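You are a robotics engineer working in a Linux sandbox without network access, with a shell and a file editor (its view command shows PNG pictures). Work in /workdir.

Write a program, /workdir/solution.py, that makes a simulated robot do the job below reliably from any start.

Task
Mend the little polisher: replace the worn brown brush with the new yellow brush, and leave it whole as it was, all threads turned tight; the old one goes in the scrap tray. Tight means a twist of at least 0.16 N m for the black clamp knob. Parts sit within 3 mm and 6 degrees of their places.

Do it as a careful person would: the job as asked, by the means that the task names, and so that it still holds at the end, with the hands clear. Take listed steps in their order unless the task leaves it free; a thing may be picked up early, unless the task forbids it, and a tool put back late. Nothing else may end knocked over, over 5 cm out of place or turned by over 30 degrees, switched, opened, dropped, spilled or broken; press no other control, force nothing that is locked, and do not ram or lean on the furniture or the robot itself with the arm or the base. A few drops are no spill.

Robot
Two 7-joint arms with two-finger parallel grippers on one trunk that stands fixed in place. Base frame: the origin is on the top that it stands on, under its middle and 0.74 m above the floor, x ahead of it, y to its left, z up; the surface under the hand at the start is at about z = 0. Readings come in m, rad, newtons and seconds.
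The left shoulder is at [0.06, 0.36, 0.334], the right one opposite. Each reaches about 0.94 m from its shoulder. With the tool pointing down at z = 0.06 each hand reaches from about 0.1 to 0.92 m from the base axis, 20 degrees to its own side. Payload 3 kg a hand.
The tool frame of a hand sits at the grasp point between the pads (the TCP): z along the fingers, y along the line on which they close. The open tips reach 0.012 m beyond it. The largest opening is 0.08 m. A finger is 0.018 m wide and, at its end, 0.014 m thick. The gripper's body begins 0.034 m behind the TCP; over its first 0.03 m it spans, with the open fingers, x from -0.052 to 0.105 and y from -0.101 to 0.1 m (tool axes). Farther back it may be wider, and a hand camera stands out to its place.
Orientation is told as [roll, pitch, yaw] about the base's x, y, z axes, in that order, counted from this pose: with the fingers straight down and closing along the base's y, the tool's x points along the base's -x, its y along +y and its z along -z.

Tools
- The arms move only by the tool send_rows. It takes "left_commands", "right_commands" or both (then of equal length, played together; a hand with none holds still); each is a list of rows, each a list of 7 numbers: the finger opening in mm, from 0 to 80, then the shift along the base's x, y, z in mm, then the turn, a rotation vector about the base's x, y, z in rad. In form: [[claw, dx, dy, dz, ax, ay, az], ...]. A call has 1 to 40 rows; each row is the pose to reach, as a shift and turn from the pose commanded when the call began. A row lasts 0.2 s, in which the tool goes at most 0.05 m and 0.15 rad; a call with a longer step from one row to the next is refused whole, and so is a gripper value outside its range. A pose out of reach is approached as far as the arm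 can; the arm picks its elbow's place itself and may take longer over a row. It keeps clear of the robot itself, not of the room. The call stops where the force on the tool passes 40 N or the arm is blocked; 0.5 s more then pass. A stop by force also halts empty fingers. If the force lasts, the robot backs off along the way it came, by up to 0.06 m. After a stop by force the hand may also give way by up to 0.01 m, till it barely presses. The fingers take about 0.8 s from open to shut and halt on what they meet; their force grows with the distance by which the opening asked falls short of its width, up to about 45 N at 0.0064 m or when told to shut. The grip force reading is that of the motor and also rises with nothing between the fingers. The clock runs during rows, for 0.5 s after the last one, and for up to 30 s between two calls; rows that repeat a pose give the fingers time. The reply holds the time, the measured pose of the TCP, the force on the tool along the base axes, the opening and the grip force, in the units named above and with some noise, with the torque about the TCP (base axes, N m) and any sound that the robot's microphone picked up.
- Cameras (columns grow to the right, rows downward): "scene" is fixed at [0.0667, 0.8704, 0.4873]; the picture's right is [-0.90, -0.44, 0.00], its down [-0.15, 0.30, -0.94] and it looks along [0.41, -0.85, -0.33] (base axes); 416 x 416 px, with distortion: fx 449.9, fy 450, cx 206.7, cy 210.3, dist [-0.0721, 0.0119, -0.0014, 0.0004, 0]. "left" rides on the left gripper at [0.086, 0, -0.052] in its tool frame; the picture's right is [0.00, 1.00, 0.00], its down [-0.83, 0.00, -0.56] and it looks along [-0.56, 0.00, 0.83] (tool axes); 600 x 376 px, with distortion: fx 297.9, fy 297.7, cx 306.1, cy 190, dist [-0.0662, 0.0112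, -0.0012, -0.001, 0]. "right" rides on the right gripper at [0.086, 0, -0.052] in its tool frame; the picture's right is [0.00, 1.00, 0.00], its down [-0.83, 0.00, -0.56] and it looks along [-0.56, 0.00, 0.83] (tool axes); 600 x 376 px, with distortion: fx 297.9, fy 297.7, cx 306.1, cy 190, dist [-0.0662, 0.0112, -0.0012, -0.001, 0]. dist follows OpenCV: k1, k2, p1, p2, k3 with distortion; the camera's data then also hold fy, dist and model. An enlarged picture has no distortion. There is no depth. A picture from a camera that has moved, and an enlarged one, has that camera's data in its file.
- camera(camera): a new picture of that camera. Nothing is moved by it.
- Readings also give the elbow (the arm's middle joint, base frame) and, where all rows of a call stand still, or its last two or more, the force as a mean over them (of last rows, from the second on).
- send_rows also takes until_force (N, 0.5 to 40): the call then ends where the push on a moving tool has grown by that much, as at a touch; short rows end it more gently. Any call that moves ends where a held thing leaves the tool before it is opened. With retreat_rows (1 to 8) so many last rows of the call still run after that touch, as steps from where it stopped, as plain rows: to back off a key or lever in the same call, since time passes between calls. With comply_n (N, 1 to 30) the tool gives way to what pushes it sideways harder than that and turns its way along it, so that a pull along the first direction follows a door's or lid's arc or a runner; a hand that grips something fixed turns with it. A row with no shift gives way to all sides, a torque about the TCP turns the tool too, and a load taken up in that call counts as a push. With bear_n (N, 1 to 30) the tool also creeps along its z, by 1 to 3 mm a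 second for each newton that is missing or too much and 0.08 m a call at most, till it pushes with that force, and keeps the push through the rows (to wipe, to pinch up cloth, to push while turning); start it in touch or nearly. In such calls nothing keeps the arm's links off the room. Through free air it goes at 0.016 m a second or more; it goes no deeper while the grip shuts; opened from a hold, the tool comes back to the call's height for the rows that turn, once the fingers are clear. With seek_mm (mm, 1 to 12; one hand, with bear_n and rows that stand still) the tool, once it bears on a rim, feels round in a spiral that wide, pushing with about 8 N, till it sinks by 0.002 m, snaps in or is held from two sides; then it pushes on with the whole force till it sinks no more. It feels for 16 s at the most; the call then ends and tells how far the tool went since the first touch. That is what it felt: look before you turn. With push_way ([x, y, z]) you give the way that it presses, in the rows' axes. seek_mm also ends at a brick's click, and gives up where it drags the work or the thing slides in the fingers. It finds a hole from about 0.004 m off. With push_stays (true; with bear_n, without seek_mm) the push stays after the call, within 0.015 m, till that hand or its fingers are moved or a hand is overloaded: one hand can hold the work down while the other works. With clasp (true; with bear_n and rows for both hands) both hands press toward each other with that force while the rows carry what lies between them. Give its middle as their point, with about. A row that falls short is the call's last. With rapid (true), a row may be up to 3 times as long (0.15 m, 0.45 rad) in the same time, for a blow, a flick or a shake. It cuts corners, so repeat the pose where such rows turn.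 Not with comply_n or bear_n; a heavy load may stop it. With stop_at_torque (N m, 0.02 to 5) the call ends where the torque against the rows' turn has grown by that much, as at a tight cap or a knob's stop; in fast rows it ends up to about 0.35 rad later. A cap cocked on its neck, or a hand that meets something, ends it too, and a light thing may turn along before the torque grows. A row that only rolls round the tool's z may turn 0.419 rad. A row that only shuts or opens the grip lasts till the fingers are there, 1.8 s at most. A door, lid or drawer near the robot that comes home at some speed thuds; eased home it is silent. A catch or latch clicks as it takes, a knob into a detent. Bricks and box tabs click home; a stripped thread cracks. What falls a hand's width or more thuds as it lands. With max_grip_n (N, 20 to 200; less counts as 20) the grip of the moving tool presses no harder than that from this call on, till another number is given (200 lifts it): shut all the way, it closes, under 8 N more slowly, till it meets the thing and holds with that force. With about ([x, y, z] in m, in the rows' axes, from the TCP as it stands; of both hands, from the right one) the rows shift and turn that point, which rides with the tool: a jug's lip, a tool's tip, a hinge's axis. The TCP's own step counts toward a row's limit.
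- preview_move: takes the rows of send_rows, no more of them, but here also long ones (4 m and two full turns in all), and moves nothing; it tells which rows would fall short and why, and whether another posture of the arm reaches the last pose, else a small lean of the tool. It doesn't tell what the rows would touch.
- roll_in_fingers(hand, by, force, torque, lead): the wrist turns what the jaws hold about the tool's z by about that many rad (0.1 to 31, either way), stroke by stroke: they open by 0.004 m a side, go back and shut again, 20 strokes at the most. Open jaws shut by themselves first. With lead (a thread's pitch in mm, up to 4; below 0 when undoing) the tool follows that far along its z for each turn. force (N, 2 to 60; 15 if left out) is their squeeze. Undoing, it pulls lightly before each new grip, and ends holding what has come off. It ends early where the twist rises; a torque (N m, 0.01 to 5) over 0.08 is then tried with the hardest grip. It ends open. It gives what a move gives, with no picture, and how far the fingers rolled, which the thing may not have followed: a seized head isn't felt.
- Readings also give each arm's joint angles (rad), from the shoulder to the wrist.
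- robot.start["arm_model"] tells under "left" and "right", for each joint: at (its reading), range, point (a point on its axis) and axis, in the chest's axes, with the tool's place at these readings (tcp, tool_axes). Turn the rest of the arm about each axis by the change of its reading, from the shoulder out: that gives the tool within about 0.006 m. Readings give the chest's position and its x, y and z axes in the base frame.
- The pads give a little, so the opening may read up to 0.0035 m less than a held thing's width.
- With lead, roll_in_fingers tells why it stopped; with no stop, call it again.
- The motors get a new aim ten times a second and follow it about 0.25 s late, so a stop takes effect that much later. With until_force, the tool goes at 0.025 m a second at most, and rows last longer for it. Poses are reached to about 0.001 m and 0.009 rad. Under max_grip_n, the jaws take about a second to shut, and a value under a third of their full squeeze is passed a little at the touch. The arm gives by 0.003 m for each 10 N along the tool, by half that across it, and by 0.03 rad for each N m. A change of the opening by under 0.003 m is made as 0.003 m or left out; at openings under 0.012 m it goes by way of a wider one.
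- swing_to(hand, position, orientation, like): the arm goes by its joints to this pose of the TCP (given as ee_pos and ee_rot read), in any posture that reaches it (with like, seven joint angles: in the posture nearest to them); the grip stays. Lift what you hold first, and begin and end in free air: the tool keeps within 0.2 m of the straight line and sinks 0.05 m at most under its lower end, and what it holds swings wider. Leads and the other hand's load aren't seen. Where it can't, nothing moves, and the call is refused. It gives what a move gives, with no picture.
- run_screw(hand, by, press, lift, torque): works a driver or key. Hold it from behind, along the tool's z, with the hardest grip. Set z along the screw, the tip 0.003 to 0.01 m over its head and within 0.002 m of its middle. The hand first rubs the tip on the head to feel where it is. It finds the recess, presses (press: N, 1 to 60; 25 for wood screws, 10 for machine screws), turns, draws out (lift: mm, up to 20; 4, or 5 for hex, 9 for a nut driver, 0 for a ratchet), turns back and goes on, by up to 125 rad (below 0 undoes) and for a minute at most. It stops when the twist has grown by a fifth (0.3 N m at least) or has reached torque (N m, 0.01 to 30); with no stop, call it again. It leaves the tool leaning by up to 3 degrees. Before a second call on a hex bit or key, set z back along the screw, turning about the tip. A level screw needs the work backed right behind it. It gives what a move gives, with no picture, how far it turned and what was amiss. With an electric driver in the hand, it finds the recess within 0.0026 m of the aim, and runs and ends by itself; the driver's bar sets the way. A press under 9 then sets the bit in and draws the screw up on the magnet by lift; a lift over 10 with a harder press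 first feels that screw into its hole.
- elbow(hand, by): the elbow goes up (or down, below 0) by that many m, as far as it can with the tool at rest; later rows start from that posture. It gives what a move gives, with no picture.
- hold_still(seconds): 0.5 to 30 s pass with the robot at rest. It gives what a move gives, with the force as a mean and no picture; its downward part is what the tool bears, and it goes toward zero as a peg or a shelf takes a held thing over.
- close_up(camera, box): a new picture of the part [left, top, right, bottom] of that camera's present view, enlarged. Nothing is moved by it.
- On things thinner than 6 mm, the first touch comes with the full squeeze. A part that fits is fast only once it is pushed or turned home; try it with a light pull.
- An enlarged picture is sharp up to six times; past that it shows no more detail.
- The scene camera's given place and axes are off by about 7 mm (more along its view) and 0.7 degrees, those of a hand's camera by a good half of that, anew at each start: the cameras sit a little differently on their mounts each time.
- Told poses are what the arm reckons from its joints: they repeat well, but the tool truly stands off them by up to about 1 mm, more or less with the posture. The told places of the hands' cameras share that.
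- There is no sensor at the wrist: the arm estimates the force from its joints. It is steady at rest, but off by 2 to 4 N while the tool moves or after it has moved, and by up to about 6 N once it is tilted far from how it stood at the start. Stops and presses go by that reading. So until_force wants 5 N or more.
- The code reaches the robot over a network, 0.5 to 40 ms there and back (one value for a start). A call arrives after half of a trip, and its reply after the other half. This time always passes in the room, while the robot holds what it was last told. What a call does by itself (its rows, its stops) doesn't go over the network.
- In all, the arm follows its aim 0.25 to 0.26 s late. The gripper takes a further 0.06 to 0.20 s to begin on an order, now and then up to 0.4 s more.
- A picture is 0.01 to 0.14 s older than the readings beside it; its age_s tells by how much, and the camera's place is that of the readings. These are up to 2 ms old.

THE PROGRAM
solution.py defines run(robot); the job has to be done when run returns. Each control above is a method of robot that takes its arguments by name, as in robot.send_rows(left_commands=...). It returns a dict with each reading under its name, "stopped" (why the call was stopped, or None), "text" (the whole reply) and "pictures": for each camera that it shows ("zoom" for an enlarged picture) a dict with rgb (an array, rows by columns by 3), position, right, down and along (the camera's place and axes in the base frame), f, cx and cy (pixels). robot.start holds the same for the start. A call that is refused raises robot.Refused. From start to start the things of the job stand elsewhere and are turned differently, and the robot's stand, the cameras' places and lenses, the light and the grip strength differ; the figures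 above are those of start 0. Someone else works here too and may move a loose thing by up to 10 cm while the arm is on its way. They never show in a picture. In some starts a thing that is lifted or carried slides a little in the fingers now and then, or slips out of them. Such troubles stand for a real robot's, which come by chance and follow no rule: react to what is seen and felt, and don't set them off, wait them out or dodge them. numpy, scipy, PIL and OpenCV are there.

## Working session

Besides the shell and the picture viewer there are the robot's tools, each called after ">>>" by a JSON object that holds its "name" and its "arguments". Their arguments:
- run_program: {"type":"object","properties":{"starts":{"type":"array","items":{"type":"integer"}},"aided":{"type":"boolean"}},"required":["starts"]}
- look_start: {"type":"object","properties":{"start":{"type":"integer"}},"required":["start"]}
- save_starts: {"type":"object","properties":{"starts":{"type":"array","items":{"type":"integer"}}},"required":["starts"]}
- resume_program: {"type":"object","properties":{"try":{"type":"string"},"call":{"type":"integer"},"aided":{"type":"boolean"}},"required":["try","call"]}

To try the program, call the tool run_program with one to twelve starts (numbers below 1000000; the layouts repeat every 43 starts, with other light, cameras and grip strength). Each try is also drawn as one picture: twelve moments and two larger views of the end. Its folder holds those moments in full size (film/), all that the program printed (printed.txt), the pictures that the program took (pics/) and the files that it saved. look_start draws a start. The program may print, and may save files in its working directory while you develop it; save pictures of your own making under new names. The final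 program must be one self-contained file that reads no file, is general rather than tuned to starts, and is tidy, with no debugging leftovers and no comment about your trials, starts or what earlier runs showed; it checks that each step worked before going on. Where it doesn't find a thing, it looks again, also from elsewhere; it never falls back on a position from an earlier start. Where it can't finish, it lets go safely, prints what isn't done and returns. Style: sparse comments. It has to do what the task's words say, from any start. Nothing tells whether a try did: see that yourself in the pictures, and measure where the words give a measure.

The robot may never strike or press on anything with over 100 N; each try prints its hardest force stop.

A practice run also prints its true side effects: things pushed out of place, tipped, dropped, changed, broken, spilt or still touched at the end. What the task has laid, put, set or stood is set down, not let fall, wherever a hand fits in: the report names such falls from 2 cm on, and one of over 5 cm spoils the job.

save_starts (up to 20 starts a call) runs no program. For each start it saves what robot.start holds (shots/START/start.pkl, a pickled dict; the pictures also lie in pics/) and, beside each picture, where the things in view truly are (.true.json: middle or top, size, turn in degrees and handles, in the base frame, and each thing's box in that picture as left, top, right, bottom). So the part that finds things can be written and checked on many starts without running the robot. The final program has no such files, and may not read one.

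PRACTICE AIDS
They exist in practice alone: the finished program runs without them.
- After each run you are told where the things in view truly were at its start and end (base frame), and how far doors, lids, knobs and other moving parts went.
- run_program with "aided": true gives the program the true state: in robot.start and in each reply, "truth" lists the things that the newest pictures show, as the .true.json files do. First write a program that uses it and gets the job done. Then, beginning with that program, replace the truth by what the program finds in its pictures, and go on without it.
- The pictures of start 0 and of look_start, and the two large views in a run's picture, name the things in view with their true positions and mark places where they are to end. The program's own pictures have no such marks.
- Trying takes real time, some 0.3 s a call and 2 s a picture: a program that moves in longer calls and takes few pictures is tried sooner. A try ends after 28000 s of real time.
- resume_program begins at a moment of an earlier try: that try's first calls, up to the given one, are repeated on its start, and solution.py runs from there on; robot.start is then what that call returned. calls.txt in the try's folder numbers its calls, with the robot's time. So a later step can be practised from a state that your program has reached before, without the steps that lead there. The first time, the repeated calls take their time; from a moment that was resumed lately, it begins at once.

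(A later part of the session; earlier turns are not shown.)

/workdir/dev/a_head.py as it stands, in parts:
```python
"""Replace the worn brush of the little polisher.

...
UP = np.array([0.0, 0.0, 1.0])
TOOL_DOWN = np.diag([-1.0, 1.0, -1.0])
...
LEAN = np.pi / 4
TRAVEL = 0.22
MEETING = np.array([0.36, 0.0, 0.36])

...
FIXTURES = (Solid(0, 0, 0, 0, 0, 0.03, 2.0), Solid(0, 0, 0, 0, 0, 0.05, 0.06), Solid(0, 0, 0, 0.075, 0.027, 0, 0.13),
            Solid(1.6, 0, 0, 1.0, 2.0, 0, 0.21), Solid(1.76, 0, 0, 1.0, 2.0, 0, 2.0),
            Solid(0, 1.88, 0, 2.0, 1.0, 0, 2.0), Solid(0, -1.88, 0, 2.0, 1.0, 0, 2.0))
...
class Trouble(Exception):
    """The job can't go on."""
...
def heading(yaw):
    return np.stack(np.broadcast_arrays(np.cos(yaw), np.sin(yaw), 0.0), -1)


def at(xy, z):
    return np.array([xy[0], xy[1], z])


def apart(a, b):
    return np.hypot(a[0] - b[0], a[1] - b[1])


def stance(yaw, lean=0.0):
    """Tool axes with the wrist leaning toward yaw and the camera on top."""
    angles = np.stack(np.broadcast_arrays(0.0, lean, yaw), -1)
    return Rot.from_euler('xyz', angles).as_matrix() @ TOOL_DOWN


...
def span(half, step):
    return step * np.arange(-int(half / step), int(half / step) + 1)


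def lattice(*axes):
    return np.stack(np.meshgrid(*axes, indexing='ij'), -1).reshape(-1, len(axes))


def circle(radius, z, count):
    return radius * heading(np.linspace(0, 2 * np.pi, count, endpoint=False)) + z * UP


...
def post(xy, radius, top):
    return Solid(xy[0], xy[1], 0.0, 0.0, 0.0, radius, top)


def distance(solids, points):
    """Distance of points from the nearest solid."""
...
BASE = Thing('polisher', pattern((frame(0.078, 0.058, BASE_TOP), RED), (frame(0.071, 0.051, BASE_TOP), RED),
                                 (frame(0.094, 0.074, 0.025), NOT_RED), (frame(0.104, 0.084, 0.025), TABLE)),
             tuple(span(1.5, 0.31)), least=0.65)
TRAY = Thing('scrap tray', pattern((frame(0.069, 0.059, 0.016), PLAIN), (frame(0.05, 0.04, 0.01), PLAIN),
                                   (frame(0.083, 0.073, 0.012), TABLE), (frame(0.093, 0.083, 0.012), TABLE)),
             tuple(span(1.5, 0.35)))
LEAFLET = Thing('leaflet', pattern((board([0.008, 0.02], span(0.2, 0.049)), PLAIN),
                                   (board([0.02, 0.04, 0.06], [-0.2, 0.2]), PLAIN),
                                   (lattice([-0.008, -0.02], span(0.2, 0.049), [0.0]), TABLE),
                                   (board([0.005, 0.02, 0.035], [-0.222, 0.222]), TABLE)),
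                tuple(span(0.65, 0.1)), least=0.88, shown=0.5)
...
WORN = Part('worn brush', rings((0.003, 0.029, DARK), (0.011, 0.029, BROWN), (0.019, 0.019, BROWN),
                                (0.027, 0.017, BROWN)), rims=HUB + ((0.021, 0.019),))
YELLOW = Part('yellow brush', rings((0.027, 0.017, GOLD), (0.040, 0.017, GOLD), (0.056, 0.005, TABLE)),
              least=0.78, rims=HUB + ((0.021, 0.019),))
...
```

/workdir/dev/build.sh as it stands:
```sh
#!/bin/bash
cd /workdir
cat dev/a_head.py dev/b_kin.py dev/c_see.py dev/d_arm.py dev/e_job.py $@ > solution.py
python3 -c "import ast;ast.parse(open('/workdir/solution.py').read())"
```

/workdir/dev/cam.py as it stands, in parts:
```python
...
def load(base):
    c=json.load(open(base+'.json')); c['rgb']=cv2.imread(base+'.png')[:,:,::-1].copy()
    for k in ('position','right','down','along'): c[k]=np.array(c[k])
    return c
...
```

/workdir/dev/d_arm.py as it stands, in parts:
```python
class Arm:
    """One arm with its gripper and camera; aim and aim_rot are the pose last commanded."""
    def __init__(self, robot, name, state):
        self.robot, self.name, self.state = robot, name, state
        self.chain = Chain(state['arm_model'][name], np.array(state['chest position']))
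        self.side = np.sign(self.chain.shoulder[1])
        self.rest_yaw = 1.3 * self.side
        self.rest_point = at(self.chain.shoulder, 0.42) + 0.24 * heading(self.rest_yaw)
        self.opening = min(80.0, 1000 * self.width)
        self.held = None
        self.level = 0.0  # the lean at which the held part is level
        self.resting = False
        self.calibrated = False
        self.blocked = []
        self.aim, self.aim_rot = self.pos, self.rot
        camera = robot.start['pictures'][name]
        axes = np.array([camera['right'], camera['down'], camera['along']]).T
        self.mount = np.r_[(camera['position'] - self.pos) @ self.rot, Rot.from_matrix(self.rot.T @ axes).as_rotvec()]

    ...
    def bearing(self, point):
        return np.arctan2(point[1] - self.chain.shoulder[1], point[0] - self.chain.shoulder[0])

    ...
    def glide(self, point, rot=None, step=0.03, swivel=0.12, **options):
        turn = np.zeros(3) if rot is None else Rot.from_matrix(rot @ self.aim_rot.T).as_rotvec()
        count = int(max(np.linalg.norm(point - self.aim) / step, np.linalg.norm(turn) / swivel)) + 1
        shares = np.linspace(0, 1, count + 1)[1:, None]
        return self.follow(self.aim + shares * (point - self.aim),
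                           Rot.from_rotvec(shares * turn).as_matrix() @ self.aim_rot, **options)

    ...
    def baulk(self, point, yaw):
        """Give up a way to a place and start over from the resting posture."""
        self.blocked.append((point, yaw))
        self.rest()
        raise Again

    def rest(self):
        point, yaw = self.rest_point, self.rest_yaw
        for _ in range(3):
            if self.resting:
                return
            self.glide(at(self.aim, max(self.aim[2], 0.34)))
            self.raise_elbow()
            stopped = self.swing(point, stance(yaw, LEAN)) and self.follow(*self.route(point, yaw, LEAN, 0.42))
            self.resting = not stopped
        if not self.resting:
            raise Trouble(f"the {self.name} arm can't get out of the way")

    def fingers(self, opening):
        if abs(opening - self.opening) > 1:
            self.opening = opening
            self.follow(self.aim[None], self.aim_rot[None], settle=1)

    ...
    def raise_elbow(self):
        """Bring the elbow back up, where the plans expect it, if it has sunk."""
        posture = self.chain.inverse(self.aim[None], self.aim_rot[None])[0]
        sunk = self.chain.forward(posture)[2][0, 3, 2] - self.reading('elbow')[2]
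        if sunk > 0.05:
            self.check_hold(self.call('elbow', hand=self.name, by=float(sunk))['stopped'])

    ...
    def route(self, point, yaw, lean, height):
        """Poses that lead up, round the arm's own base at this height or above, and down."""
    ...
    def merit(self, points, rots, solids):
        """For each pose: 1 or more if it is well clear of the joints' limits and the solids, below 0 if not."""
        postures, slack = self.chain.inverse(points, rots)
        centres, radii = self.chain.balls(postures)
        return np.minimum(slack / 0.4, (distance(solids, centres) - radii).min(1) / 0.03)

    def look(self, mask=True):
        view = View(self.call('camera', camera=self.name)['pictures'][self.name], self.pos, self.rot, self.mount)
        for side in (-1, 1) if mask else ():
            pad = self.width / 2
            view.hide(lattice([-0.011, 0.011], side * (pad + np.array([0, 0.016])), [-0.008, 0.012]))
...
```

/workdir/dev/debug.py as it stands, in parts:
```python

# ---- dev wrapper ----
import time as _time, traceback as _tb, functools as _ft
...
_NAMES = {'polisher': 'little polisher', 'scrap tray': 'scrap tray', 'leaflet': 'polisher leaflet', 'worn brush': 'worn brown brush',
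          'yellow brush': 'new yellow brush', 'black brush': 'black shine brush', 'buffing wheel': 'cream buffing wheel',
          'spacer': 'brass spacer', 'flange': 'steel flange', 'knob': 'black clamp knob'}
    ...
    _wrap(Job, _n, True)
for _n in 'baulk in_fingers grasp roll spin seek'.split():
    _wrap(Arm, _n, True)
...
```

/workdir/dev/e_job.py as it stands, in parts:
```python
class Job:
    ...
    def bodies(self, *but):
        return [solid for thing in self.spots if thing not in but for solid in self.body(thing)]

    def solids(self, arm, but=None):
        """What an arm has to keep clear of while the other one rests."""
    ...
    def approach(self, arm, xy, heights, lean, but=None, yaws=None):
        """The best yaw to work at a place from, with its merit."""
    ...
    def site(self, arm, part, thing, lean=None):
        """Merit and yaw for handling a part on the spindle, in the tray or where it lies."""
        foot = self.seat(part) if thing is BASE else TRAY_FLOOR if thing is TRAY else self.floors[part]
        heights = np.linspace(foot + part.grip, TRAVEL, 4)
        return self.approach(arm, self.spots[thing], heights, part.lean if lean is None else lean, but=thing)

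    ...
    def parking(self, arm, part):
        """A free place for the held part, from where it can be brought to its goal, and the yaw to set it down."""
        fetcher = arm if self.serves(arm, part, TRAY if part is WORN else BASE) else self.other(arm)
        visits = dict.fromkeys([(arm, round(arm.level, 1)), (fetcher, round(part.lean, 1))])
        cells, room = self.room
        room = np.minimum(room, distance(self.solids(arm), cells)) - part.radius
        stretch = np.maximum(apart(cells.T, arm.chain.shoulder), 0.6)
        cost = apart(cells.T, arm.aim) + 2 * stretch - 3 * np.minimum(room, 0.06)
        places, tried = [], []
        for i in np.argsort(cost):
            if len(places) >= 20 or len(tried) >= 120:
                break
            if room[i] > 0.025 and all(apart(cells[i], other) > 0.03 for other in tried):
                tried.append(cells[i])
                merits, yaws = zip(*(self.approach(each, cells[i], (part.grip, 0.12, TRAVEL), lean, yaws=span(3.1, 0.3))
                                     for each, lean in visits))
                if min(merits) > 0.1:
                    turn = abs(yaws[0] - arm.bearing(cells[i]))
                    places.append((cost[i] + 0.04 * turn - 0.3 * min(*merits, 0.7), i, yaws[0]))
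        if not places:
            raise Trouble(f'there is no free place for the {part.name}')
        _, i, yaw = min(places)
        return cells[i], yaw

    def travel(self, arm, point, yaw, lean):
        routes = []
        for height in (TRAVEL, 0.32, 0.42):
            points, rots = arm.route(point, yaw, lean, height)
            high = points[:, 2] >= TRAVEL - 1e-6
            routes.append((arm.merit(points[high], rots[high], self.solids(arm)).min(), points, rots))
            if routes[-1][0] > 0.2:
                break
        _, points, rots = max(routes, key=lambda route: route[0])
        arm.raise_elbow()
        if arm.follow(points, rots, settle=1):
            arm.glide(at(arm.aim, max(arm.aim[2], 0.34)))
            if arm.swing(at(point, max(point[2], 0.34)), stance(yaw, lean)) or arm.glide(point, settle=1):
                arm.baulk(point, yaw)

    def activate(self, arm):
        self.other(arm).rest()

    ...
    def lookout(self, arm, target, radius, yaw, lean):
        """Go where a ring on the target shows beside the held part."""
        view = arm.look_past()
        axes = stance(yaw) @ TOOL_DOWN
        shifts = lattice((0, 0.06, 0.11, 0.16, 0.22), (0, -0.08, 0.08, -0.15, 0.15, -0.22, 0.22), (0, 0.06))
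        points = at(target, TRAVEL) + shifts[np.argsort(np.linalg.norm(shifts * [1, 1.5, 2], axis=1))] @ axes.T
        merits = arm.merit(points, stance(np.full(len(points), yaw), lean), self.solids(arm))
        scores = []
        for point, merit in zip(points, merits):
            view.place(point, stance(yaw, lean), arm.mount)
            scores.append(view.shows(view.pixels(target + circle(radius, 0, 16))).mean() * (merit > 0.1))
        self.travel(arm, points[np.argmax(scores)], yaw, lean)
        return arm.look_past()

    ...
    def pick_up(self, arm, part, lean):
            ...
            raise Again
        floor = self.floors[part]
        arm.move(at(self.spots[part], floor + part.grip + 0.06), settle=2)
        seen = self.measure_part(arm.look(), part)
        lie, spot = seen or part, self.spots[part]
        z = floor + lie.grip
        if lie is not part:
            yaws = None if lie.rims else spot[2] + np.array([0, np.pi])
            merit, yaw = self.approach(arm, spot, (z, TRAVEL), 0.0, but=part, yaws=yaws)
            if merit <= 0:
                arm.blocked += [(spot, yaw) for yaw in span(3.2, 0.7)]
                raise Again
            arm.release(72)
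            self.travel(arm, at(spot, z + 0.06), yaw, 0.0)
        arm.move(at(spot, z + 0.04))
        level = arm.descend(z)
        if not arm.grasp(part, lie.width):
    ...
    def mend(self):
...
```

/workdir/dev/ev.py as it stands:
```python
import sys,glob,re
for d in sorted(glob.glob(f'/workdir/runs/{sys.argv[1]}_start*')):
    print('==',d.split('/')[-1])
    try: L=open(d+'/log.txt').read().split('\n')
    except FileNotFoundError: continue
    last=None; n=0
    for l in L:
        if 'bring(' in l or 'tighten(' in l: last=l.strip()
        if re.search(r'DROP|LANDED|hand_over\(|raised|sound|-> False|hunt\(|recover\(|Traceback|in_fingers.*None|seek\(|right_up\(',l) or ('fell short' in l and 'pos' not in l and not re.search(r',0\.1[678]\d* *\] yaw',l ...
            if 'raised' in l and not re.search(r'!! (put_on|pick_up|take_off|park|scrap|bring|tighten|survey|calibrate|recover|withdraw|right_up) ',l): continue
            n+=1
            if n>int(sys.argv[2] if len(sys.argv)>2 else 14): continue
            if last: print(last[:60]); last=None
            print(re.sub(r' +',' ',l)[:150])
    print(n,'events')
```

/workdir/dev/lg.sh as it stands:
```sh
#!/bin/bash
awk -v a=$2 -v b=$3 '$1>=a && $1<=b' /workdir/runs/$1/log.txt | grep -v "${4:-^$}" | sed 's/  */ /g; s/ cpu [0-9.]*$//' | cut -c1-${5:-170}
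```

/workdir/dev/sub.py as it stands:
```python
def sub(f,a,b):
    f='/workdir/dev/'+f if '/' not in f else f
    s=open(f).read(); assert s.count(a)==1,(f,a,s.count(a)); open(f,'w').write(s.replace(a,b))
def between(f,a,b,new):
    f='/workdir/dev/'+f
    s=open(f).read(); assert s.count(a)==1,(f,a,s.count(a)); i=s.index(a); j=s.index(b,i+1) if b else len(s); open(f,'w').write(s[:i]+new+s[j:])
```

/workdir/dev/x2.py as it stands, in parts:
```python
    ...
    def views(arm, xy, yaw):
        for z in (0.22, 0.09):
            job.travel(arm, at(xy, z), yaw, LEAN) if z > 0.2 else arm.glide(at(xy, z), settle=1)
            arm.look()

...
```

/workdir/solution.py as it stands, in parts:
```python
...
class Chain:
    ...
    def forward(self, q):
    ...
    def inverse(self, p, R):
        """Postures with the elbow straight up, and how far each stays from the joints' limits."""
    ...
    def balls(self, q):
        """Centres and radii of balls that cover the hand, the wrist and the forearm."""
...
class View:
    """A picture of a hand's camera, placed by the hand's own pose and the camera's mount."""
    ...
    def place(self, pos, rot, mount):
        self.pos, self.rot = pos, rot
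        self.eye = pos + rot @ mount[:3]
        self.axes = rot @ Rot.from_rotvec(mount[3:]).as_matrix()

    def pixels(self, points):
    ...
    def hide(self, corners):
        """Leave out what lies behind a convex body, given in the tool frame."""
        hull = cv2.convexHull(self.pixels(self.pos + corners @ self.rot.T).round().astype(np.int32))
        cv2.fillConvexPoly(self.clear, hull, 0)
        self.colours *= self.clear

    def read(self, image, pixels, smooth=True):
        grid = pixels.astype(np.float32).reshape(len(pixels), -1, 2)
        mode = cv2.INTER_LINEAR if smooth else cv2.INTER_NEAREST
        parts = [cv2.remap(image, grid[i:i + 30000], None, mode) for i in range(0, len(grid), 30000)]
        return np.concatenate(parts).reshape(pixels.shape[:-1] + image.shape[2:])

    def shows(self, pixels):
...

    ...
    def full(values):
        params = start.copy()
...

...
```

```bash
cd /workdir; python3 dev/ev.py 023 12 | cut -c1-165; python3 - <<'E'
import pickle
V=pickle.load(open('/workdir/runs/023_start101/views.pkl','rb')); last=None
for w in V:
    t=w['truth']; cur=(t.get('polisher leaflet',{}).get('centre'),t.get('scrap tray',{}).get('centre',t.get('scrap tray',{}).get('top')))
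    if cur!=last: print(w['no'],w['n'],cur)
    last=cur
E
```

```text
== 023_start101
354.9 #186 bring(worn brush,scrap tray)
 380.4 #195 [fell short right at [0.4087,0.1911,0.2197] yaw 0.48 wanted [0.4332,0.2736,0.22 ] rot 0.73 q [ 0.723, 1.236, 0.611, 0.487,-0.141, 2.166, 0
 381.2 #196 [fell short right at [0.4086,0.1899,0.2309] yaw 0.47 wanted [0.4087,0.1911,0.34 ] rot 0.01 q [ 0.719, 1.204, 0.583, 0.511,-0.103, 2.168, 0
 381.2 #197 [swing_to right pos=[0.4086,0.1899,0.2309] F=[0.3,1.4,0.7] w=0.0301 stop=refused: it found no way there; nothing moved]
 381.9 #198 [fell short right at [0.4069,0.1881,0.2486] yaw 0.47 wanted [0.4086,0.1899,0.34 ] rot 0.00 q [ 0.735, 1.197, 0.569, 0.469,-0.084, 2.208, 0
 386.9 #199 !! scrap raised Again line 608
 422.1 #219 !! scrap raised Again line 1171
 424.9 #220 [fell short right at [0.4303,0.2673,0.2199] yaw -0.12 wanted [0.4 ,0.175 ,0.0738] rot 2.52 q [0.681,1.302,0.691,0.445,0.044,1.847,1.154]]
 425.8 #221 [fell short right at [0.4292,0.2652,0.242 ] yaw -0.12 wanted [0.4303,0.2673,0.34 ] rot 0.01 q [0.665,1.257,0.703,0.482,0.042,1.855,1.178]]
 425.8 #222 [swing_to right pos=[0.4292,0.2652,0.242 ] F=[ 1. ,-0.4, 0.4] w=0.0299 stop=refused: it found no way there; nothing moved]
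 426.6 #223 [fell short right at [0.4281,0.2645,0.2538] yaw -0.12 wanted [0.4292,0.2652,0.34 ] rot 0.00 q [0.665,1.243,0.707,0.475,0.047,1.869,1.187]]
 426.6 #224 [swing_to right pos=[0.4281,0.2645,0.2538] F=[ 0.5,-0.5, 1.3] w=0.0299 stop=refused: it found no way there; nothing moved]
 427.7 #225 [fell short right at [0.4277,0.2624,0.2748] yaw -0.13 wanted [ 0.1241,-0.5912, 0.42 ] rot 1.17 q [0.651,1.213,0.724,0.49 ,0.051,1.881,1.20
226 events
== 023_start107
395.4 #212 bring(spacer,polisher)
 399.6 #214 find(worn brush,(view34),[0.2539,0.1338,0. ],(0.1200,0.1200)) -> False spot=[0.2539,0.1338,0. ] err_mm=[-0.1 -0.2] cpu 0.0
1 events
== 023_start108
62.3 #40  bring(knob,None)
 69.9 #44 [fell short left at [ 0.2218,-0.2038, 0.2201] yaw -0.51 wanted [ 0.2222,-0.2032, 0.22 ] rot 0.99 q [-1.007,-0.684, 2.044, 1.78 , 0.771, 1.42
 70.7 #45 [fell short left at [ 0.2218,-0.2038, 0.221 ] yaw -0.51 wanted [ 0.2218,-0.2038, 0.34 ] rot 0.00 q [-1.007,-0.682, 2.042, 1.778, 0.77 , 1.43
237.0 #141 bring(buffing wheel,None)
 256.7 #149 [send_rows left pos=[0.2801,0.216 ,0.22 ] F=[ 0.4,-3. , 1.8] w=0.0213 stop=stopped in row 20 (left hand): the held thing left the tool; th
 256.7 #149 [sound thud]
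 256.7 #149 !! park raised Slip <<run_path>.Arm object at 0x7f0b7ae29010> line 556
 256.7 #149 recover(buffing wheel,left,[0.2801,0.216 ,0.22 ])
325.2 #180 bring(worn brush,scrap tray)
 361.2 #197 find(spacer,(view28),[ 0.126,-0.051, 0. ],(0.1200,0.1200)) -> False spot=[ 0.126,-0.051, 0. ] err_mm=[1. 0.] cpu 0.0
361.2 #197 bring(yellow brush,polisher)
 386.2 #212 find(spacer,(view32),[ 0.126,-0.051, 0. ],(0.1200,0.1200)) -> False spot=[ 0.126,-0.051, 0. ] err_mm=[1. 0.] cpu 0.0
435.9 #239 bring(black brush,polisher)
 451.4 #248 grasp(right,black brush,0.0300) -> False cpu 0.0
 451.4 #248 !! pick_up raised Again line 1105
 454.1 #250 !! pick_up raised Again line 1087
581.7 #335   tighten(left)
 660.1 #385 [send_rows left pos=[ 0.2219,-0.2037, 0.1751] F=[1.5,1. ,1.6] w=0.0382 stop=stopped in row 6 (left hand): the torque grew by the amount as
12 events
== 023_start109
60.4 #39  bring(knob,None)
 69.2 #44 [fell short left at [ 0.2619,-0.2276, 0.2198] yaw -0.81 wanted [ 0.2617,-0.2275, 0.22 ] rot 0.76 q [ 0.538, 0.606, 0.815, 1.693,-0.344, 1.23
 69.9 #45 [fell short left at [ 0.262 ,-0.2277, 0.2199] yaw -0.81 wanted [ 0.2619,-0.2276, 0.34 ] rot 0.00 q [ 0.538, 0.606, 0.815, 1.693,-0.342, 1.23
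433.9 #240 bring(black brush,polisher)
 449.0 #249 grasp(right,black brush,0.0300) -> False cpu 0.0
 449.0 #249 !! pick_up raised Again line 1105
 453.1 #252 !! pick_up raised Again line 1087
573.4 #326   tighten(left)
 634.2 #366 [send_rows left pos=[ 0.2614,-0.227 , 0.1753] F=[ 1.4,-0.9,-1.1] w=0.0378 stop=stopped in row 4 (left hand): the torque grew by the amount
6 events
== 023_start110
202.2 #124 bring(flange,None)
 216.9 #131 [fell short left at [ 0.2894,-0.1182, 0.4199] yaw -2.82 wanted [ 0.1 ,-0.1 , 0.0588] rot 1.92 q [ 0.257,-0.154, 1.065, 2.035,-0.681, 1.311
 217.6 #133 [swing_to left pos=[ 0.2895,-0.1182, 0.42 ] F=[0.6,0.3,0. ] w=0.0237 stop=refused: it found no way there; nothing moved]
 221.6 #135 !! park raised Again line 608
234.8 #142 bring(buffing wheel,None)
 257.3 #150 [fell short left at [ 0.2745,-0.1241, 0.3192] yaw -2.63 wanted [ 0.1 ,-0.125 , 0.0738] rot 2.03 q [-0.527,-0.335, 1.826, 2.063,-0.469, 1.2
 258.0 #151 [fell short left at [ 0.2748,-0.1241, 0.3208] yaw -2.62 wanted [ 0.2745,-0.1241, 0.34 ] rot 0.01 q [-0.531,-0.339, 1.827, 2.056,-0.464, 1.
 258.0 #152 [swing_to left pos=[ 0.2748,-0.1241, 0.3208] F=[1.8,1.5,1.5] w=0.0301 stop=refused: it found no way there; nothing moved]
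 258.7 #153 [fell short left at [ 0.2748,-0.1241, 0.3206] yaw -2.62 wanted [ 0.2748,-0.1241, 0.34 ] rot 0.00 q [-0.531,-0.339, 1.826, 2.058,-0.464, 1.
 262.4 #154 !! park raised Again line 608
276.4 #162 bring(black brush,None)
 300.3 #170 [fell short left at [ 0.2924,-0.1207, 0.4203] yaw -2.82 wanted [ 0.1 ,-0.125 , 0.0738] rot 2.22 q [-0.447, 0.192, 1.908, 1.991,-0.939, 1.5
 301.1 #172 [swing_to left pos=[ 0.2924,-0.1207, 0.4202] F=[-0.8,-0.6, 2. ] w=0.0301 stop=refused: it found no way there; nothing moved]
 301.8 #174 [swing_to left pos=[ 0.2924,-0.1207, 0.4203] F=[-0.9,-0.7, 1.7] w=0.0301 stop=refused: it found no way there; nothing moved]
 314.0 #177 !! park raised Again line 608
29 events
== 023_start112
502.5 #290 bring(knob,polisher)
 530.0 #306 [send_rows left pos=[ 0.3184,-0.041 , 0.18 ] F=[0.6,0. ,2.4] w=0.0378 stop=stopped in row 2 (left hand): it sank and bears again, or is he
 530.0 #306 seek(left) -> None cpu 0.0
2 events
1 7 ([0.575, 0.082, 0.133], [0.26, 0.235, 0.004])
7 22 ([0.575, 0.082, 0.133], [0.26, 0.235, 0.011])
18 139 ([0.575, 0.082, 0.133], [0.26, 0.235, 0.004])
19 142 ([0.575, 0.082, 0.133], [0.26, 0.235, 0.011])
20 154 ([0.575, 0.082, 0.133], [0.26, 0.235, 0.004])
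21 157 ([0.575, 0.082, 0.133], [0.26, 0.235, 0.011])
22 170 ([0.575, 0.082, 0.133], [0.26, 0.235, 0.004])
23 174 ([0.575, 0.082, 0.133], [0.26, 0.235, 0.011])
27 206 ([0.575, 0.082, 0.133], [0.26, 0.235, 0.004])
31 219 ([0.411, 0.361, 0.134], [0.183, 0.289, 0.011])
32 237 ([0.392, 0.373, 0.144], [0.181, 0.29, 0.004])
33 245 ([0.407, 0.365, 0.133], [0.181, 0.29, 0.004])
36 255 ([0.365, 0.422, 0.133], [0.117, 0.364, 0.011])
37 257 ([0.352, 0.437, 0.133], [0.097, 0.384, 0.011])
41 268 ([0.352, 0.437, 0.133], [0.097, 0.384, 0.004])
45 277 ([0.352, 0.437, 0.133], [0.097, 0.384, 0.011])
46 279 ([0.35, 0.44, 0.133], [0.095, 0.386, 0.011])
50 288 ([0.35, 0.44, 0.133], [0.095, 0.386, 0.004])
54 297 ([0.35, 0.44, 0.133], [0.095, 0.386, 0.011])
55 299 ([0.349, 0.444, 0.133], [0.095, 0.386, 0.011])
59 307 ([0.349, 0.444, 0.133], [0.095, 0.386, 0.004])
63 316 ([0.349, 0.444, 0.133], [0.095, 0.386, 0.011])
64 318 ([0.348, 0.446, 0.133], [0.094, 0.386, 0.011])
68 326 ([0.348, 0.446, 0.133], [0.094, 0.386, 0.004])
71 343 ([0.348, 0.446, 0.133], [0.094, 0.386, 0.011])
74 355 ([0.348, 0.446, 0.133], [0.094, 0.387, 0.011])
77 371 ([0.348, 0.447, 0.133], [0.094, 0.387, 0.011])
80 380 ([0.348, 0.448, 0.133], [0.093, 0.387, 0.011])
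82 385 ([0.35, 0.46, 0.133], [0.092, 0.389, 0.011])
86 394 ([0.35, 0.46, 0.133], [0.092, 0.389, 0.004])
90 403 ([0.35, 0.46, 0.133], [0.092, 0.389, 0.011])
91 405 ([0.348, 0.463, 0.133], [0.09, 0.39, 0.011])
95 413 ([0.348, 0.463, 0.133], [0.09, 0.39, 0.004])
99 422 ([0.348, 0.463, 0.133], [0.09, 0.39, 0.011])
100 424 ([0.348, 0.467, 0.133], [0.089, 0.392, 0.011])
104 432 ([0.348, 0.467, 0.133], [0.089, 0.392, 0.004])
108 441 ([0.348, 0.467, 0.133], [0.089, 0.392, 0.011])
109 443 ([0.348, 0.468, 0.133], [0.088, 0.392, 0.011])
113 452 ([0.348, 0.468, 0.133], [0.088, 0.392, 0.004])
116 467 ([0.348, 0.468, 0.133], [0.088, 0.392, 0.011])
121 481 ([0.349, 0.471, 0.133], [0.088, 0.392, 0.011])
125 489 ([0.349, 0.471, 0.133], [0.088, 0.392, 0.004])
129 498 ([0.349, 0.471, 0.133], [0.088, 0.392, 0.011])
130 500 ([0.348, 0.477, 0.133], [0.086, 0.394, 0.011])
134 508 ([0.348, 0.477, 0.133], [0.086, 0.394, 0.004])
138 517 ([0.348, 0.477, 0.133], [0.086, 0.394, 0.011])
139 519 ([0.347, 0.482, 0.133], [0.084, 0.395, 0.011])
143 528 ([0.347, 0.482, 0.133], [0.084, 0.395, 0.004])
147 537 ([0.347, 0.482, 0.133], [0.084, 0.395, 0.011])
148 539 ([0.346, 0.486, 0.133], [0.082, 0.397, 0.011])
155 559 ([0.346, 0.488, 0.133], [0.081, 0.398, 0.011])
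160 569 ([0.346, 0.488, 0.133], [0.081, 0.398, 0.004])
163 576 ([0.346, 0.488, 0.133], [0.081, 0.398, 0.011])
164 578 ([0.345, 0.49, 0.133], [0.079, 0.398, 0.011])
168 589 ([0.344, 0.493, 0.133], [0.078, 0.4, 0.011])
169 597 ([0.344, 0.495, 0.133], [0.076, 0.401, 0.011])
179 621 ([0.344, 0.495, 0.133], [0.076, 0.401, 0.004])
182 628 ([0.344, 0.495, 0.133], [0.076, 0.401, 0.011])
188 641 ([0.344, 0.495, 0.133], [0.076, 0.401, 0.004])
191 648 ([0.344, 0.495, 0.133], [0.076, 0.401, 0.011])
197 660 ([0.344, 0.495, 0.133], [0.076, 0.401, 0.004])
200 667 ([0.344, 0.495, 0.133], [0.076, 0.401, 0.011])
201 669 ([0.344, 0.496, 0.133], [0.076, 0.401, 0.011])
206 679 ([0.344, 0.496, 0.133], [0.076, 0.401, 0.004])
```

View /workdir/runs/023_start101/film.png

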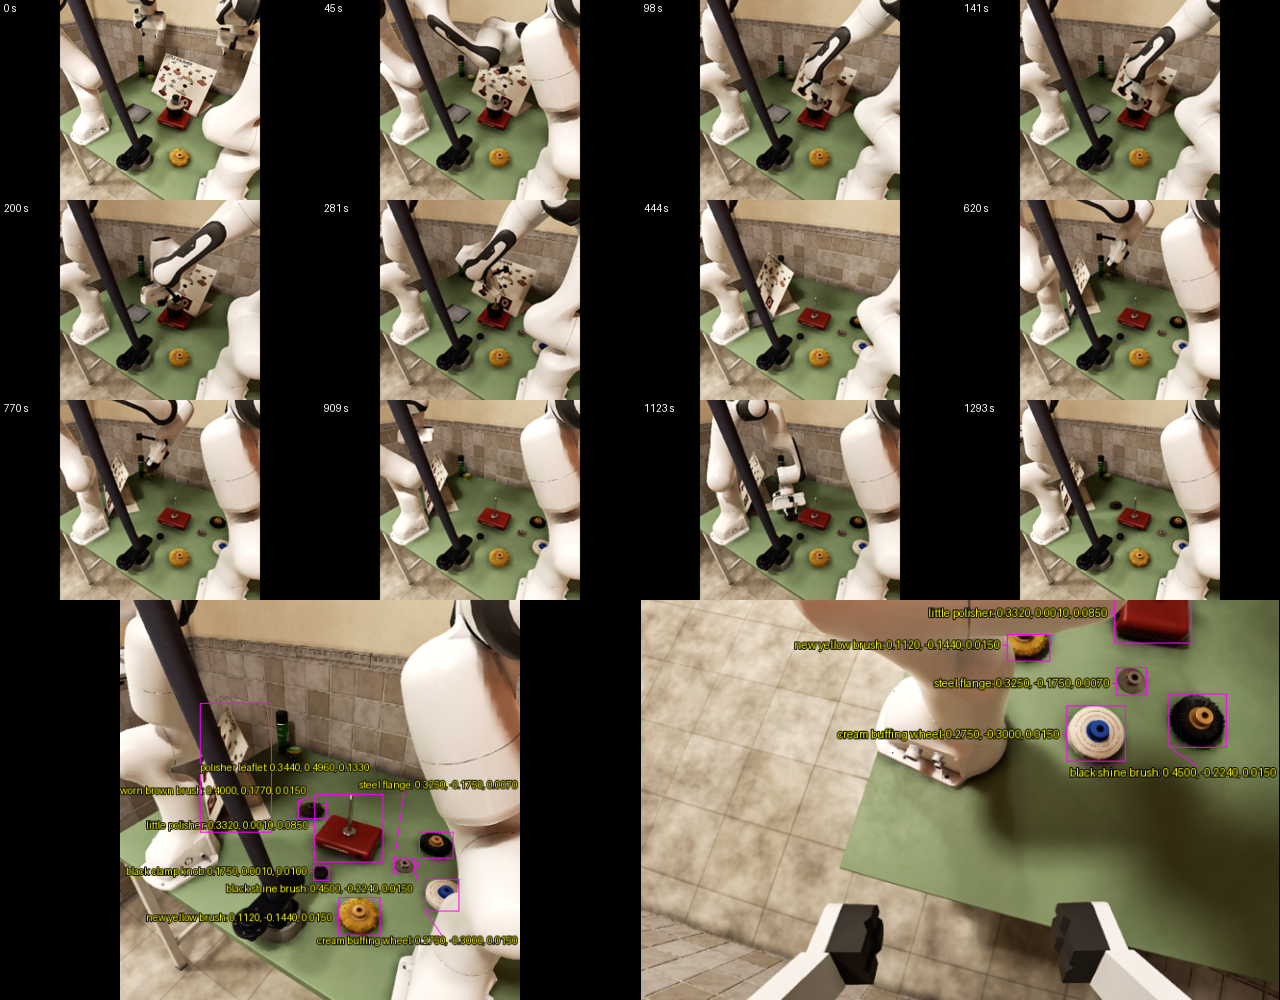

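```bash
cd /workdir && dev/lg.sh 023_start101 354 423 "fit(\|fell short\|off aim\|swing_to\|grasp" 130 | head -40; awk '$1>374 && $1<423' runs/023_start101/q.txt | sed 's/  */ /g; s/\[ /[/g; s/ \]/]/g; s/elbow.*off/off/' | cut -c1-120 | tail -22
```

```text
 354.9 #186 find(spacer,(view24),[0.1,0.1,0. ],(0.1300,0.1300)) -> True spot=[0.1013,0.1005,0. ] err_mm=[ 0.3 -0.5]
 354.9 #186 set_down -> True
 354.9 #186 bring(worn brush,scrap tray)
 354.9 #186 choose(worn brush,scrap tray) -> (right,0.7854,scrap tray)
 354.9 #186 take_off(right,worn brush)
 354.9 #186 reach_spindle(right,worn brush)
 354.9 #186 travel(right,[0.3321,0.001 ,0.22 ],2.2745,0.7854)
 359.6 #188 measure_spindle(view25) -> True spot=[ 0.3321, 0.0009,-1.4791] err_mm=[ 0.1 -0.1]
 359.6 #188 reach_spindle -> 2.2745
 359.6 #188 straddle(right,worn brush,2.2745,0.0460)
 359.6 #188 travel(right,[0.3321,0.0009,0.22 ],2.2745,0.7854)
 368.4 #191 lift(right,0.2118)
 374.2 #192 scrap(right,worn brush)
 374.2 #192 lookout(right,[0.2584,0.2358,0.01 ],0.0750,-0.2508,0.7854)
 374.2 #193 travel(right,[0.4332,0.2736,0.22 ],-0.2508,0.7854)
 386.9 #199 !! baulk raised Again line 608
 386.9 #199 !! travel raised Again line 608
 386.9 #199 !! lookout raised Again line 608
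 386.9 #199 !! scrap raised Again line 608
 386.9 #199 park(right)
 386.9 #199 parking(right,worn brush) -> ([ 0.2 ,-0.525, 0. ],-0.9000)
 386.9 #199 set_down(right,[ 0.2 ,-0.525, 0. ],0.0000,-0.9000)
 386.9 #199 travel(right,[ 0.2 ,-0.525 , 0.0738],-0.9000,0.7854)
 394.9 #202 [send_rows right pos=[ 0.1998,-0.5254, 0.0341] F=[-0.1,-0.8, 2.7] w=0.0301 stop=stopped in row 7 (right hand): the for
 399.1 #206 find(worn brush,(view27),[ 0.2 ,-0.525, 0. ],(0.1300,0.1300)) -> True spot=[ 0.2001,-0.5246, 0. ] err_mm=[0.1 0.4]
 399.1 #206 set_down -> True
 399.1 #206 choose(worn brush,scrap tray) -> (right,0.7854,scrap tray)
 399.1 #206 pick_up(right,worn brush,0.7854)
 399.1 #206 travel(right,[ 0.2001,-0.5246, 0.22 ],-0.8656,0.7854)
 400.4 #208 find(worn brush,(view28),[ 0.2001,-0.5246, 0. ],(0.1300,0.1300)) -> True spot=[ 0.1997,-0.5246, 0. ] err_mm=[-0.3 0.4]
 402.4 #210 measure_part(view29,worn brush) -> worn brush spot=[ 0.1998,-0.5254, 0. ] err_mm=[-0.2 -0.4]
 408.0 #214 pick_up -> True
 408.0 #214 scrap(right,worn brush)
 408.0 #214 lookout(right,[0.2584,0.2358,0.01 ],0.0750,-0.2508,0.7854)
 408.0 #215 travel(right,[0.4332,0.2736,0.22 ],-0.2508,0.7854)
 422.1 #219 lookout -> view31
 422.1 #219 find(scrap tray,(view31),[ 0.2584, 0.2358,-1.5594],(0.1300,0.1300)) -> True spot=[0.1748,0.2905,1.1163] err_mm=[-8.2 1
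 422.1 #219 !! scrap raised Again line 1171
 422.1 #219 park(right)
 422.1 #219 parking(right,worn brush) -> ([0.4 ,0.175,0. ],2.4000)
374.2 #192 send_ right [0.33 0. 0.21] yaw 2.27 q [0.07 0.26 1.14 2.28 -0.9 1.4 -0.56] off 0.07
379.5 #194 send_ right [0.41 0.19 0.22] yaw 0.53 q [0.72 1.22 0.61 0.52 -0.17 2.18 0.59] off 0.01
380.4 #195 send_ right [0.41 0.19 0.22] yaw 0.48 q [0.72 1.24 0.61 0.49 -0.14 2.17 0.64] off 0.01
381.2 #196 send_ right [0.41 0.19 0.23] yaw 0.47 q [0.72 1.2 0.58 0.51 -0.1 2.17 0.65] off 0.01
381.9 #198 send_ right [0.41 0.19 0.25] yaw 0.47 q [0.74 1.2 0.57 0.47 -0.08 2.21 0.65] off 0.01
386.9 #199 swing right [0.12 -0.59 0.42] yaw -1.30 q [-1.32 -0.47 0.01 2.31 0. 2.08 -0.01] off 0.00
391.3 #200 send_ right [0.2 -0.52 0.07] yaw -0.90 q [-1.09 0.15 0.2 2.75 -0.01 1.03 0.03] off 0.01
393.0 #201 send_ right [0.2 -0.53 0.04] yaw -0.90 q [-1.12 0.26 0.22 2.73 -0.05 0.94 0.06] off 0.02
394.9 #202 send_ right [0.2 -0.53 0.03] yaw -0.90 q [-1.12 0.3 0.21 2.72 -0.07 0.91 0.07] off 0.02
396.3 #203 send_ right [0.2 -0.53 0.03] yaw -0.90 q [-1.12 0.3 0.21 2.72 -0.07 0.91 0.07] off 0.02
397.4 #204 send_ right [0.2 -0.52 0.07] yaw -0.91 q [-1.12 0.15 0.22 2.75 -0.02 1.03 0.04] off 0.01
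399.1 #205 send_ right [0.2 -0.52 0.22] yaw -0.90 q [-1.08 -0.31 0.2 2.72 0.06 1.51 -0.04] off 0.02
400.4 #207 send_ right [0.2 -0.52 0.22] yaw -0.87 q [-1.07 -0.31 0.2 2.72 0.04 1.51 -0.05] off 0.02
402.4 #209 send_ right [0.2 -0.52 0.09] yaw -0.87 q [-1.06 0.07 0.19 2.76 -0.01 1.09 0.01] off 0.00
403.2 #211 send_ right [0.2 -0.53 0.07] yaw -0.87 q [-1.06 0.15 0.18 2.75 -0.03 1.03 0.02] off 0.01
405.3 #212 send_ right [0.2 -0.53 0.03] yaw -0.87 q [-1.1 0.3 0.2 2.72 -0.09 0.92 0.07] off 0.02
406.6 #213 send_ right [0.2 -0.53 0.03] yaw -0.87 q [-1.1 0.3 0.2 2.72 -0.09 0.92 0.07] off 0.02
408.0 #214 send_ right [0.2 -0.52 0.06] yaw -0.87 q [-1.1 0.19 0.22 2.75 -0.05 1. 0.04] off 0.01
413.0 #216 send_ right [0.33 -0.52 0.22] yaw -0.76 q [-0.96 -0.05 0.36 2.44 0.12 1.53 0.09] off 0.01
418.0 #217 send_ right [0.57 -0.01 0.22] yaw -0.39 q [-0.09 0.79 0.72 1.45 0.14 1.53 0.94] off 0.09
422.1 #218 send_ right [0.43 0.27 0.22] yaw -0.25 q [0.55 1.14 0.71 0.82 0.1 1.6 1.23] off 0.04
```

```bash
cd /workdir && cat > /tmp/ed.py <<'E'
exec(open('/workdir/dev/sub.py').read())
sub('a_head.py',"TRAVEL = 0.22\n","# Heights of the TCP that clear the spindle, and everything on the table.\nTRAVEL, HIGH = 0.22, 0.36\n")
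sub('a_head.py',"MEETING = np.array([0.36, 0.0, 0.36])","MEETING = np.array([0.36, 0.0, HIGH])")
f='d_arm.py'
between(f,'    def rest(self):','    def fingers','''    def vault(self, point, yaw, lean):
        """Go high over everything to a pose; returns why that failed, if it did."""
        if self.glide(at(self.aim, max(self.aim[2], HIGH))) and self.aim[2] > TRAVEL - 0.01:
            self.glide(at(self.aim - 0.08 * heading(self.bearing(self.aim)), HIGH))
        self.raise_elbow()
        over = at(point, max(point[2], HIGH))
        stopped = self.swing(over, stance(yaw, lean)) and self.follow(*self.route(over, yaw, lean, HIGH))
        return stopped or self.glide(point, settle=1)

    def rest(self):
        if not self.resting and all(self.vault(self.rest_point, self.rest_yaw, LEAN) for _ in range(3)):
            raise Trouble(f"the {self.name} arm can't get out of the way")
        self.resting = True

''')
sub(f,'''        centres, radii = self.chain.balls(postures)
        return np.minimum(slack / 0.4, (distance(solids, centres) - radii).min(1) / 0.03)
''','''        centres, radii = self.chain.balls(postures)
        room = (distance(solids, centres) - radii).min(1)
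        if self.held:
            rim = points[:, None] + circle(self.held.radius, 0.01 - self.held.grip, 8)
            room = np.minimum(room, distance(solids, rim).min(1))
        return np.minimum(slack / 0.4, room / 0.03)
''')
f='e_job.py'
between(f,'    def travel(self','    def activate','''    def travel(self, arm, point, yaw, lean):
        """Go to a pose: just over the spindle's height if that way is clear, else high up."""
        points, rots = arm.route(point, yaw, lean, TRAVEL)
        high = points[:, 2] >= TRAVEL - 1e-6
        merits = arm.merit(points[high], rots[high], self.solids(arm))
        if merits.min() > np.clip(min(merits[0], merits[-1]), 0, 0.4) - 0.05:
            arm.raise_elbow()
            if not arm.follow(points, rots, settle=1):
                return
        if arm.vault(point, yaw, lean):
            arm.baulk(point, yaw)

''')
sub(f,"        heights = np.linspace(foot + part.grip, TRAVEL, 4)\n","        heights = (*np.linspace(foot + part.grip, TRAVEL, 4), HIGH)\n")
sub(f,"(part.grip, 0.12, TRAVEL), lean, yaws=span(3.1, 0.3))\n                                     for each, lean in visits))","(part.grip, 0.12, TRAVEL, HIGH), lean,\n                                                   yaws=span(3.1, 0.3)) for each, lean in visits))")
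sub(f,"self.approach(arm, spot, (z, TRAVEL), 0.0","self.approach(arm, spot, (z, TRAVEL, HIGH), 0.0")
between(f,"        merits = arm.merit(points, stance(np.full(len(points), yaw)","        self.travel(arm, points[np.argmax",'''        rots = stance(np.full(len(points), yaw), lean)
        merits = np.minimum(*(arm.merit(p, rots, self.solids(arm)) for p in (points, points * [1, 1, 0] + HIGH * UP)))
        scores = []
        for point, merit in zip(points, merits):
            view.place(point, rots[0], arm.mount)
            free = merit > 0.2 and all(apart(point, other) > 0.025 for other, _ in arm.blocked)
            scores.append(free * view.shows(view.pixels(target + circle(radius, 0, 16))).mean())
''')
sub('debug.py',"'baulk in_fingers","'vault baulk in_fingers")
E
python3 /tmp/ed.py; dev/build.sh; awk 'length>120{print FILENAME": "FNR": "length}' dev/[a-e]_*.py
cat > dev/fake.py <<'E'
"""Kinematic stand-in: runs the planning of the whole job without physics or vision."""
import sys,pickle,json,glob,collections,multiprocessing as mp
exec(open('/workdir/solution.py').read().split('# ---- dev')[0])
NM={'little polisher':BASE,'scrap tray':TRAY,'polisher leaflet':LEAFLET,'new yellow brush':YELLOW}
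def layout(n):
    out={}
    for k in (n,n+43,n+86):
        for f in glob.glob(f'/workdir/shots/{k}/pics/*.true.json'):
            d=json.load(open(f))
            for t in (d if isinstance(d,list) else d.get('things',d)):
                if t['name'] in NM:
                    c=t.get('centre',t.get('top')); out[NM[t['name']]]=np.array([c[0],c[1],np.radians(t['yaw'])])
    if TRAY not in out: out[TRAY]=np.array([0.26,out[BASE][1]+0.25,1.57])
    if LEAFLET in out:
        x,y,a=out[LEAFLET]; a+=np.pi/2; out[LEAFLET]=np.r_[(np.array([x,y,0])-0.0965*heading(a))[:2],a]
    return out
def one(arg):
    n,seed=arg; rng=np.random.default_rng([n,seed])
    class R: pass
    r=R(); r.start=pickle.load(open(f'/workdir/shots/{n}/start.pkl','rb')); job=Job(r); st=job.arms[0].state; ev=collections.Counter(); notes=[]
    def put(arm,p,Rm):
        q,sl=arm.chain.inverse(p[None],Rm[None])
        st[f'{arm.name}_ee_pos']=p; st[f'{arm.name}_ee_rot']=Rot.from_matrix(Rm@TOOL_DOWN).as_euler('xyz'); st[f'{arm.name}_joint angles']=q[0]; st[f'{arm.name}_elbow']=arm.chain.forward(q)[2][0,3]
        arm.aim,arm.aim_rot=p,Rm
    def follow(self,points,rots,settle=0,**o):
        self.resting=False
        q,sl=self.chain.inverse(points,rots); c,rad=self.chain.balls(q)
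        room=(distance(job.solids(self),c[:,2:])-rad[2:]).min(1)
        if room[points[:,2]>0.21].min(initial=1)<-0.005: notes.append(f'HIT {self.name} {points[room.argmin()].round(2)} {room.min():.3f}')
        if sl.min()<-0.05:
            k=max((sl<-0.05).argmax()-1,0); notes.append(f'short {self.name} {points[k].round(2)}'); put(self,points[k],rots[k]); return 'fell short'
        put(self,points[-1],rots[-1]); ev['rows']+=len(points)
    def swing(self,p,Rm):
        if self.chain.inverse(p[None],Rm[None])[1][0]<0: notes.append(f'refused {self.name} {p.round(2)}'); return 'refused'
        self.resting=False; put(self,p,Rm); ev['swing' if apart(p,self.rest_point)>0.01 else 'rest']+=1
    def look(self,mask=True):
        v=View.__new__(View); v.picture=r.start['pictures'][self.name]; v.place(self.pos,self.rot,self.mount); v.clear=np.ones((376,600),np.uint8); v.colours=np.ones((376,600),np.uint16)
        for sd in (-1,1):
            v.hide(lattice([-0.011,0.011],sd*(0.015+np.array([0,0.016])),[-0.008,0.012])); v.hide(np.r_[lattice([-0.011,0.011],sd*(0.015+np.array([0.006,0.018])),[-0.006]),lattice([-0.013,0.013],sd*(0.015+np.array([0.012,0.04])),[-0.035])])
        return v
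    def grasp(self,part,width=None): self.held,self.level=part,self.lean; return True
    def feel(self,z,force,step=0.006):
        if self.glide(at(self.aim,z+(0.004 if step==0.002 else 0)),step=0.03): self.baulk(self.aim,self.yaw)
        return False
    Arm.follow,Arm.swing,Arm.look,Arm.grasp,Arm.feel=follow,swing,look,grasp,feel
    Arm.fingers=lambda s,o:None; Arm.spin=lambda s,c,a:True; Arm.roll=lambda s,b,**o:('come off twist',0); Arm.in_fingers=lambda s:0.0; Arm.raise_elbow=lambda s:None
    def tighten(s,arm): s.tight=True
    moved=set()
    def locate(s,arm,part,mid):
        if seed and part in s.spots and part not in moved and s.stack[:1]!=[WORN] and part is not WORN and rng.random()<0.35:
            moved.add(part)
            for _ in range(50):
                p=s.spots[part]+rng.uniform(0.05,0.1)*heading(rng.uniform(0,6.3))
                if distance([*FIXTURES,*s.bodies(part),post((0.06,0.36),0.1,1),post((0.06,-0.36),0.1,1)],at(p,0))>part.radius+0.01 and p[0]>0.04: s.spots[part]=p; break
    def survey(s):
        s.spots.update(layout(n)); s.floors[YELLOW]=0.0
        for a in s.arms: put(a,a.rest_point,stance(a.rest_yaw,LEAN)); a.resting=True
        cells=lattice(np.arange(0,0.7,0.025),np.arange(-0.8,0.8,0.025),[0.0]); s.room=cells,np.minimum(np.minimum(cells[:,0]+0.005,0.7-cells[:,0]),0.62-np.abs(cells[:,1]))
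    def calibrate(s,arm):
        m,yaw=s.approach(arm,s.spots[BASE],(HIGH,0.275,0.215),LEAN,but=BASE); arm.calibrated=m>0
        if m>0: s.activate(arm); s.travel(arm,at(s.spots[BASE],0.34),yaw,LEAN)
        else: notes.append(f'uncal {arm.name}')
    _ch=CH
    def choose(s,part,goal):
        o=_ch(s,part,goal)
        if o[2] is not goal or o[1]!=part.lean: notes.append(f'relay {part.name} {s.spots.get(part,np.zeros(3))[:2].round(2)} lean {o[1]:.1f}')
        return o
    Job.tighten,Job.locate,Job.survey,Job.calibrate,Job.choose=tighten,locate,survey,calibrate,choose
    Job.measure_spindle=lambda s,v:True; Job.notice=lambda s,v:None; Job.find=lambda s,*a,**k:True; Job.measure_part=lambda s,v,p:p
    try: job.mend(); res='ok'
    except Trouble as e: res=f'FAIL {e} '+str({k.name:v[:2].round(2).tolist() for k,v in job.spots.items() if k.name in str(e) or k is BASE})
    return n,seed,res,dict(ev),notes
CH=Job.choose
if __name__=='__main__':
    seeds=eval(sys.argv[1]); ns=eval(sys.argv[2]) if len(sys.argv)>2 else range(43)
    tot=collections.Counter()
    with mp.Pool(mp.cpu_count(),maxtasksperchild=1) as P:
        for n,seed,res,ev,notes in P.imap(one,[(n,s) for s in seeds for n in ns]):
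            tot.update(ev); tot[res[:4]]+=1
            if notes or res!='ok': print(n,seed,res,'|',' ; '.join(list(dict.fromkeys(notes))[:3]),len(notes))
    print(dict(tot))
E
nproc; time OMP_NUM_THREADS=1 python3 dev/fake.py "[0]" 2>&1 | tail -30 | cut -c1-200
```

```text
2
       [ 2.44929360e-18,  4.00000000e-02,  1.70000000e-02],
       [-1.53073373e-02,  3.69551813e-02,  1.70000000e-02],
       [-2.82842712e-02,  2.82842712e-02,  1.70000000e-02],
       [-3.69551813e-02,  1.53073373e-02,  1.70000000e-02],
       [-4.00000000e-02,  4.89858720e-18,  1.70000000e-02],
       [-3.69551813e-02, -1.53073373e-02,  1.70000000e-02],
       [-2.82842712e-02, -2.82842712e-02,  1.70000000e-02],
       [-1.53073373e-02, -3.69551813e-02,  1.70000000e-02],
       [-7.34788079e-18, -4.00000000e-02,  1.70000000e-02],
       [ 1.53073373e-02, -3.69551813e-02,  1.70000000e-02],
       [ 2.82842712e-02, -2.82842712e-02,  1.70000000e-02],
       [ 3.69551813e-02, -1.53073373e-02,  1.70000000e-02],
       [ 5.60000000e-02,  0.00000000e+00,  5.00000000e-03],
       [ 5.17372538e-02,  2.14302722e-02,  5.00000000e-03],
       [ 3.95979797e-02,  3.95979797e-02,  5.00000000e-03],
       [ 2.14302722e-02,  5.17372538e-02,  5.00000000e-03],
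       [ 3.42901104e-18,  5.60000000e-02,  5.00000000e-03],
       [-2.14302722e-02,  5.17372538e-02,  5.00000000e-03],
       [-3.95979797e-02,  3.95979797e-02,  5.00000000e-03],
       [-5.17372538e-02,  2.14302722e-02,  5.00000000e-03],
       [-5.60000000e-02,  6.85802208e-18,  5.00000000e-03],
       [-5.17372538e-02, -2.14302722e-02,  5.00000000e-03],
       [-3.95979797e-02, -3.95979797e-02,  5.00000000e-03],
       [-2.14302722e-02, -5.17372538e-02,  5.00000000e-03],
       [-1.02870331e-17, -5.60000000e-02,  5.00000000e-03],
       [ 2.14302722e-02, -5.17372538e-02,  5.00000000e-03],
       [ 3.95979797e-02, -3.95979797e-02,  5.00000000e-03],
       [ 5.17372538e-02, -2.14302722e-02,  5.00000000e-03]]), array([8, 8, 8, 8, 8, 8, 8, 8, 8, 8, 8, 8, 8, 8, 8, 8, 8, 8, 8, 8, 8, 8,
       8, 8, 8, 8, 8, 8, 8, 8, 8, 8, 1, 1, 1, 1, 1, 1, 1, 1, 1, 1, 1, 1,
       1, 1, 1, 1], dtype=uint16)), yaws=(0.0,), least=0.78, shown=0.75, rims=((0.0064, 0.029), (0.015, 0.029), (0.016, 0.028), (0.021, 0.019)), height=0.029, radius=0.047, grip=0.0338, width=0.03, le
real	0m26.017s
user	0m50.362s
sys	0m0.250s
```

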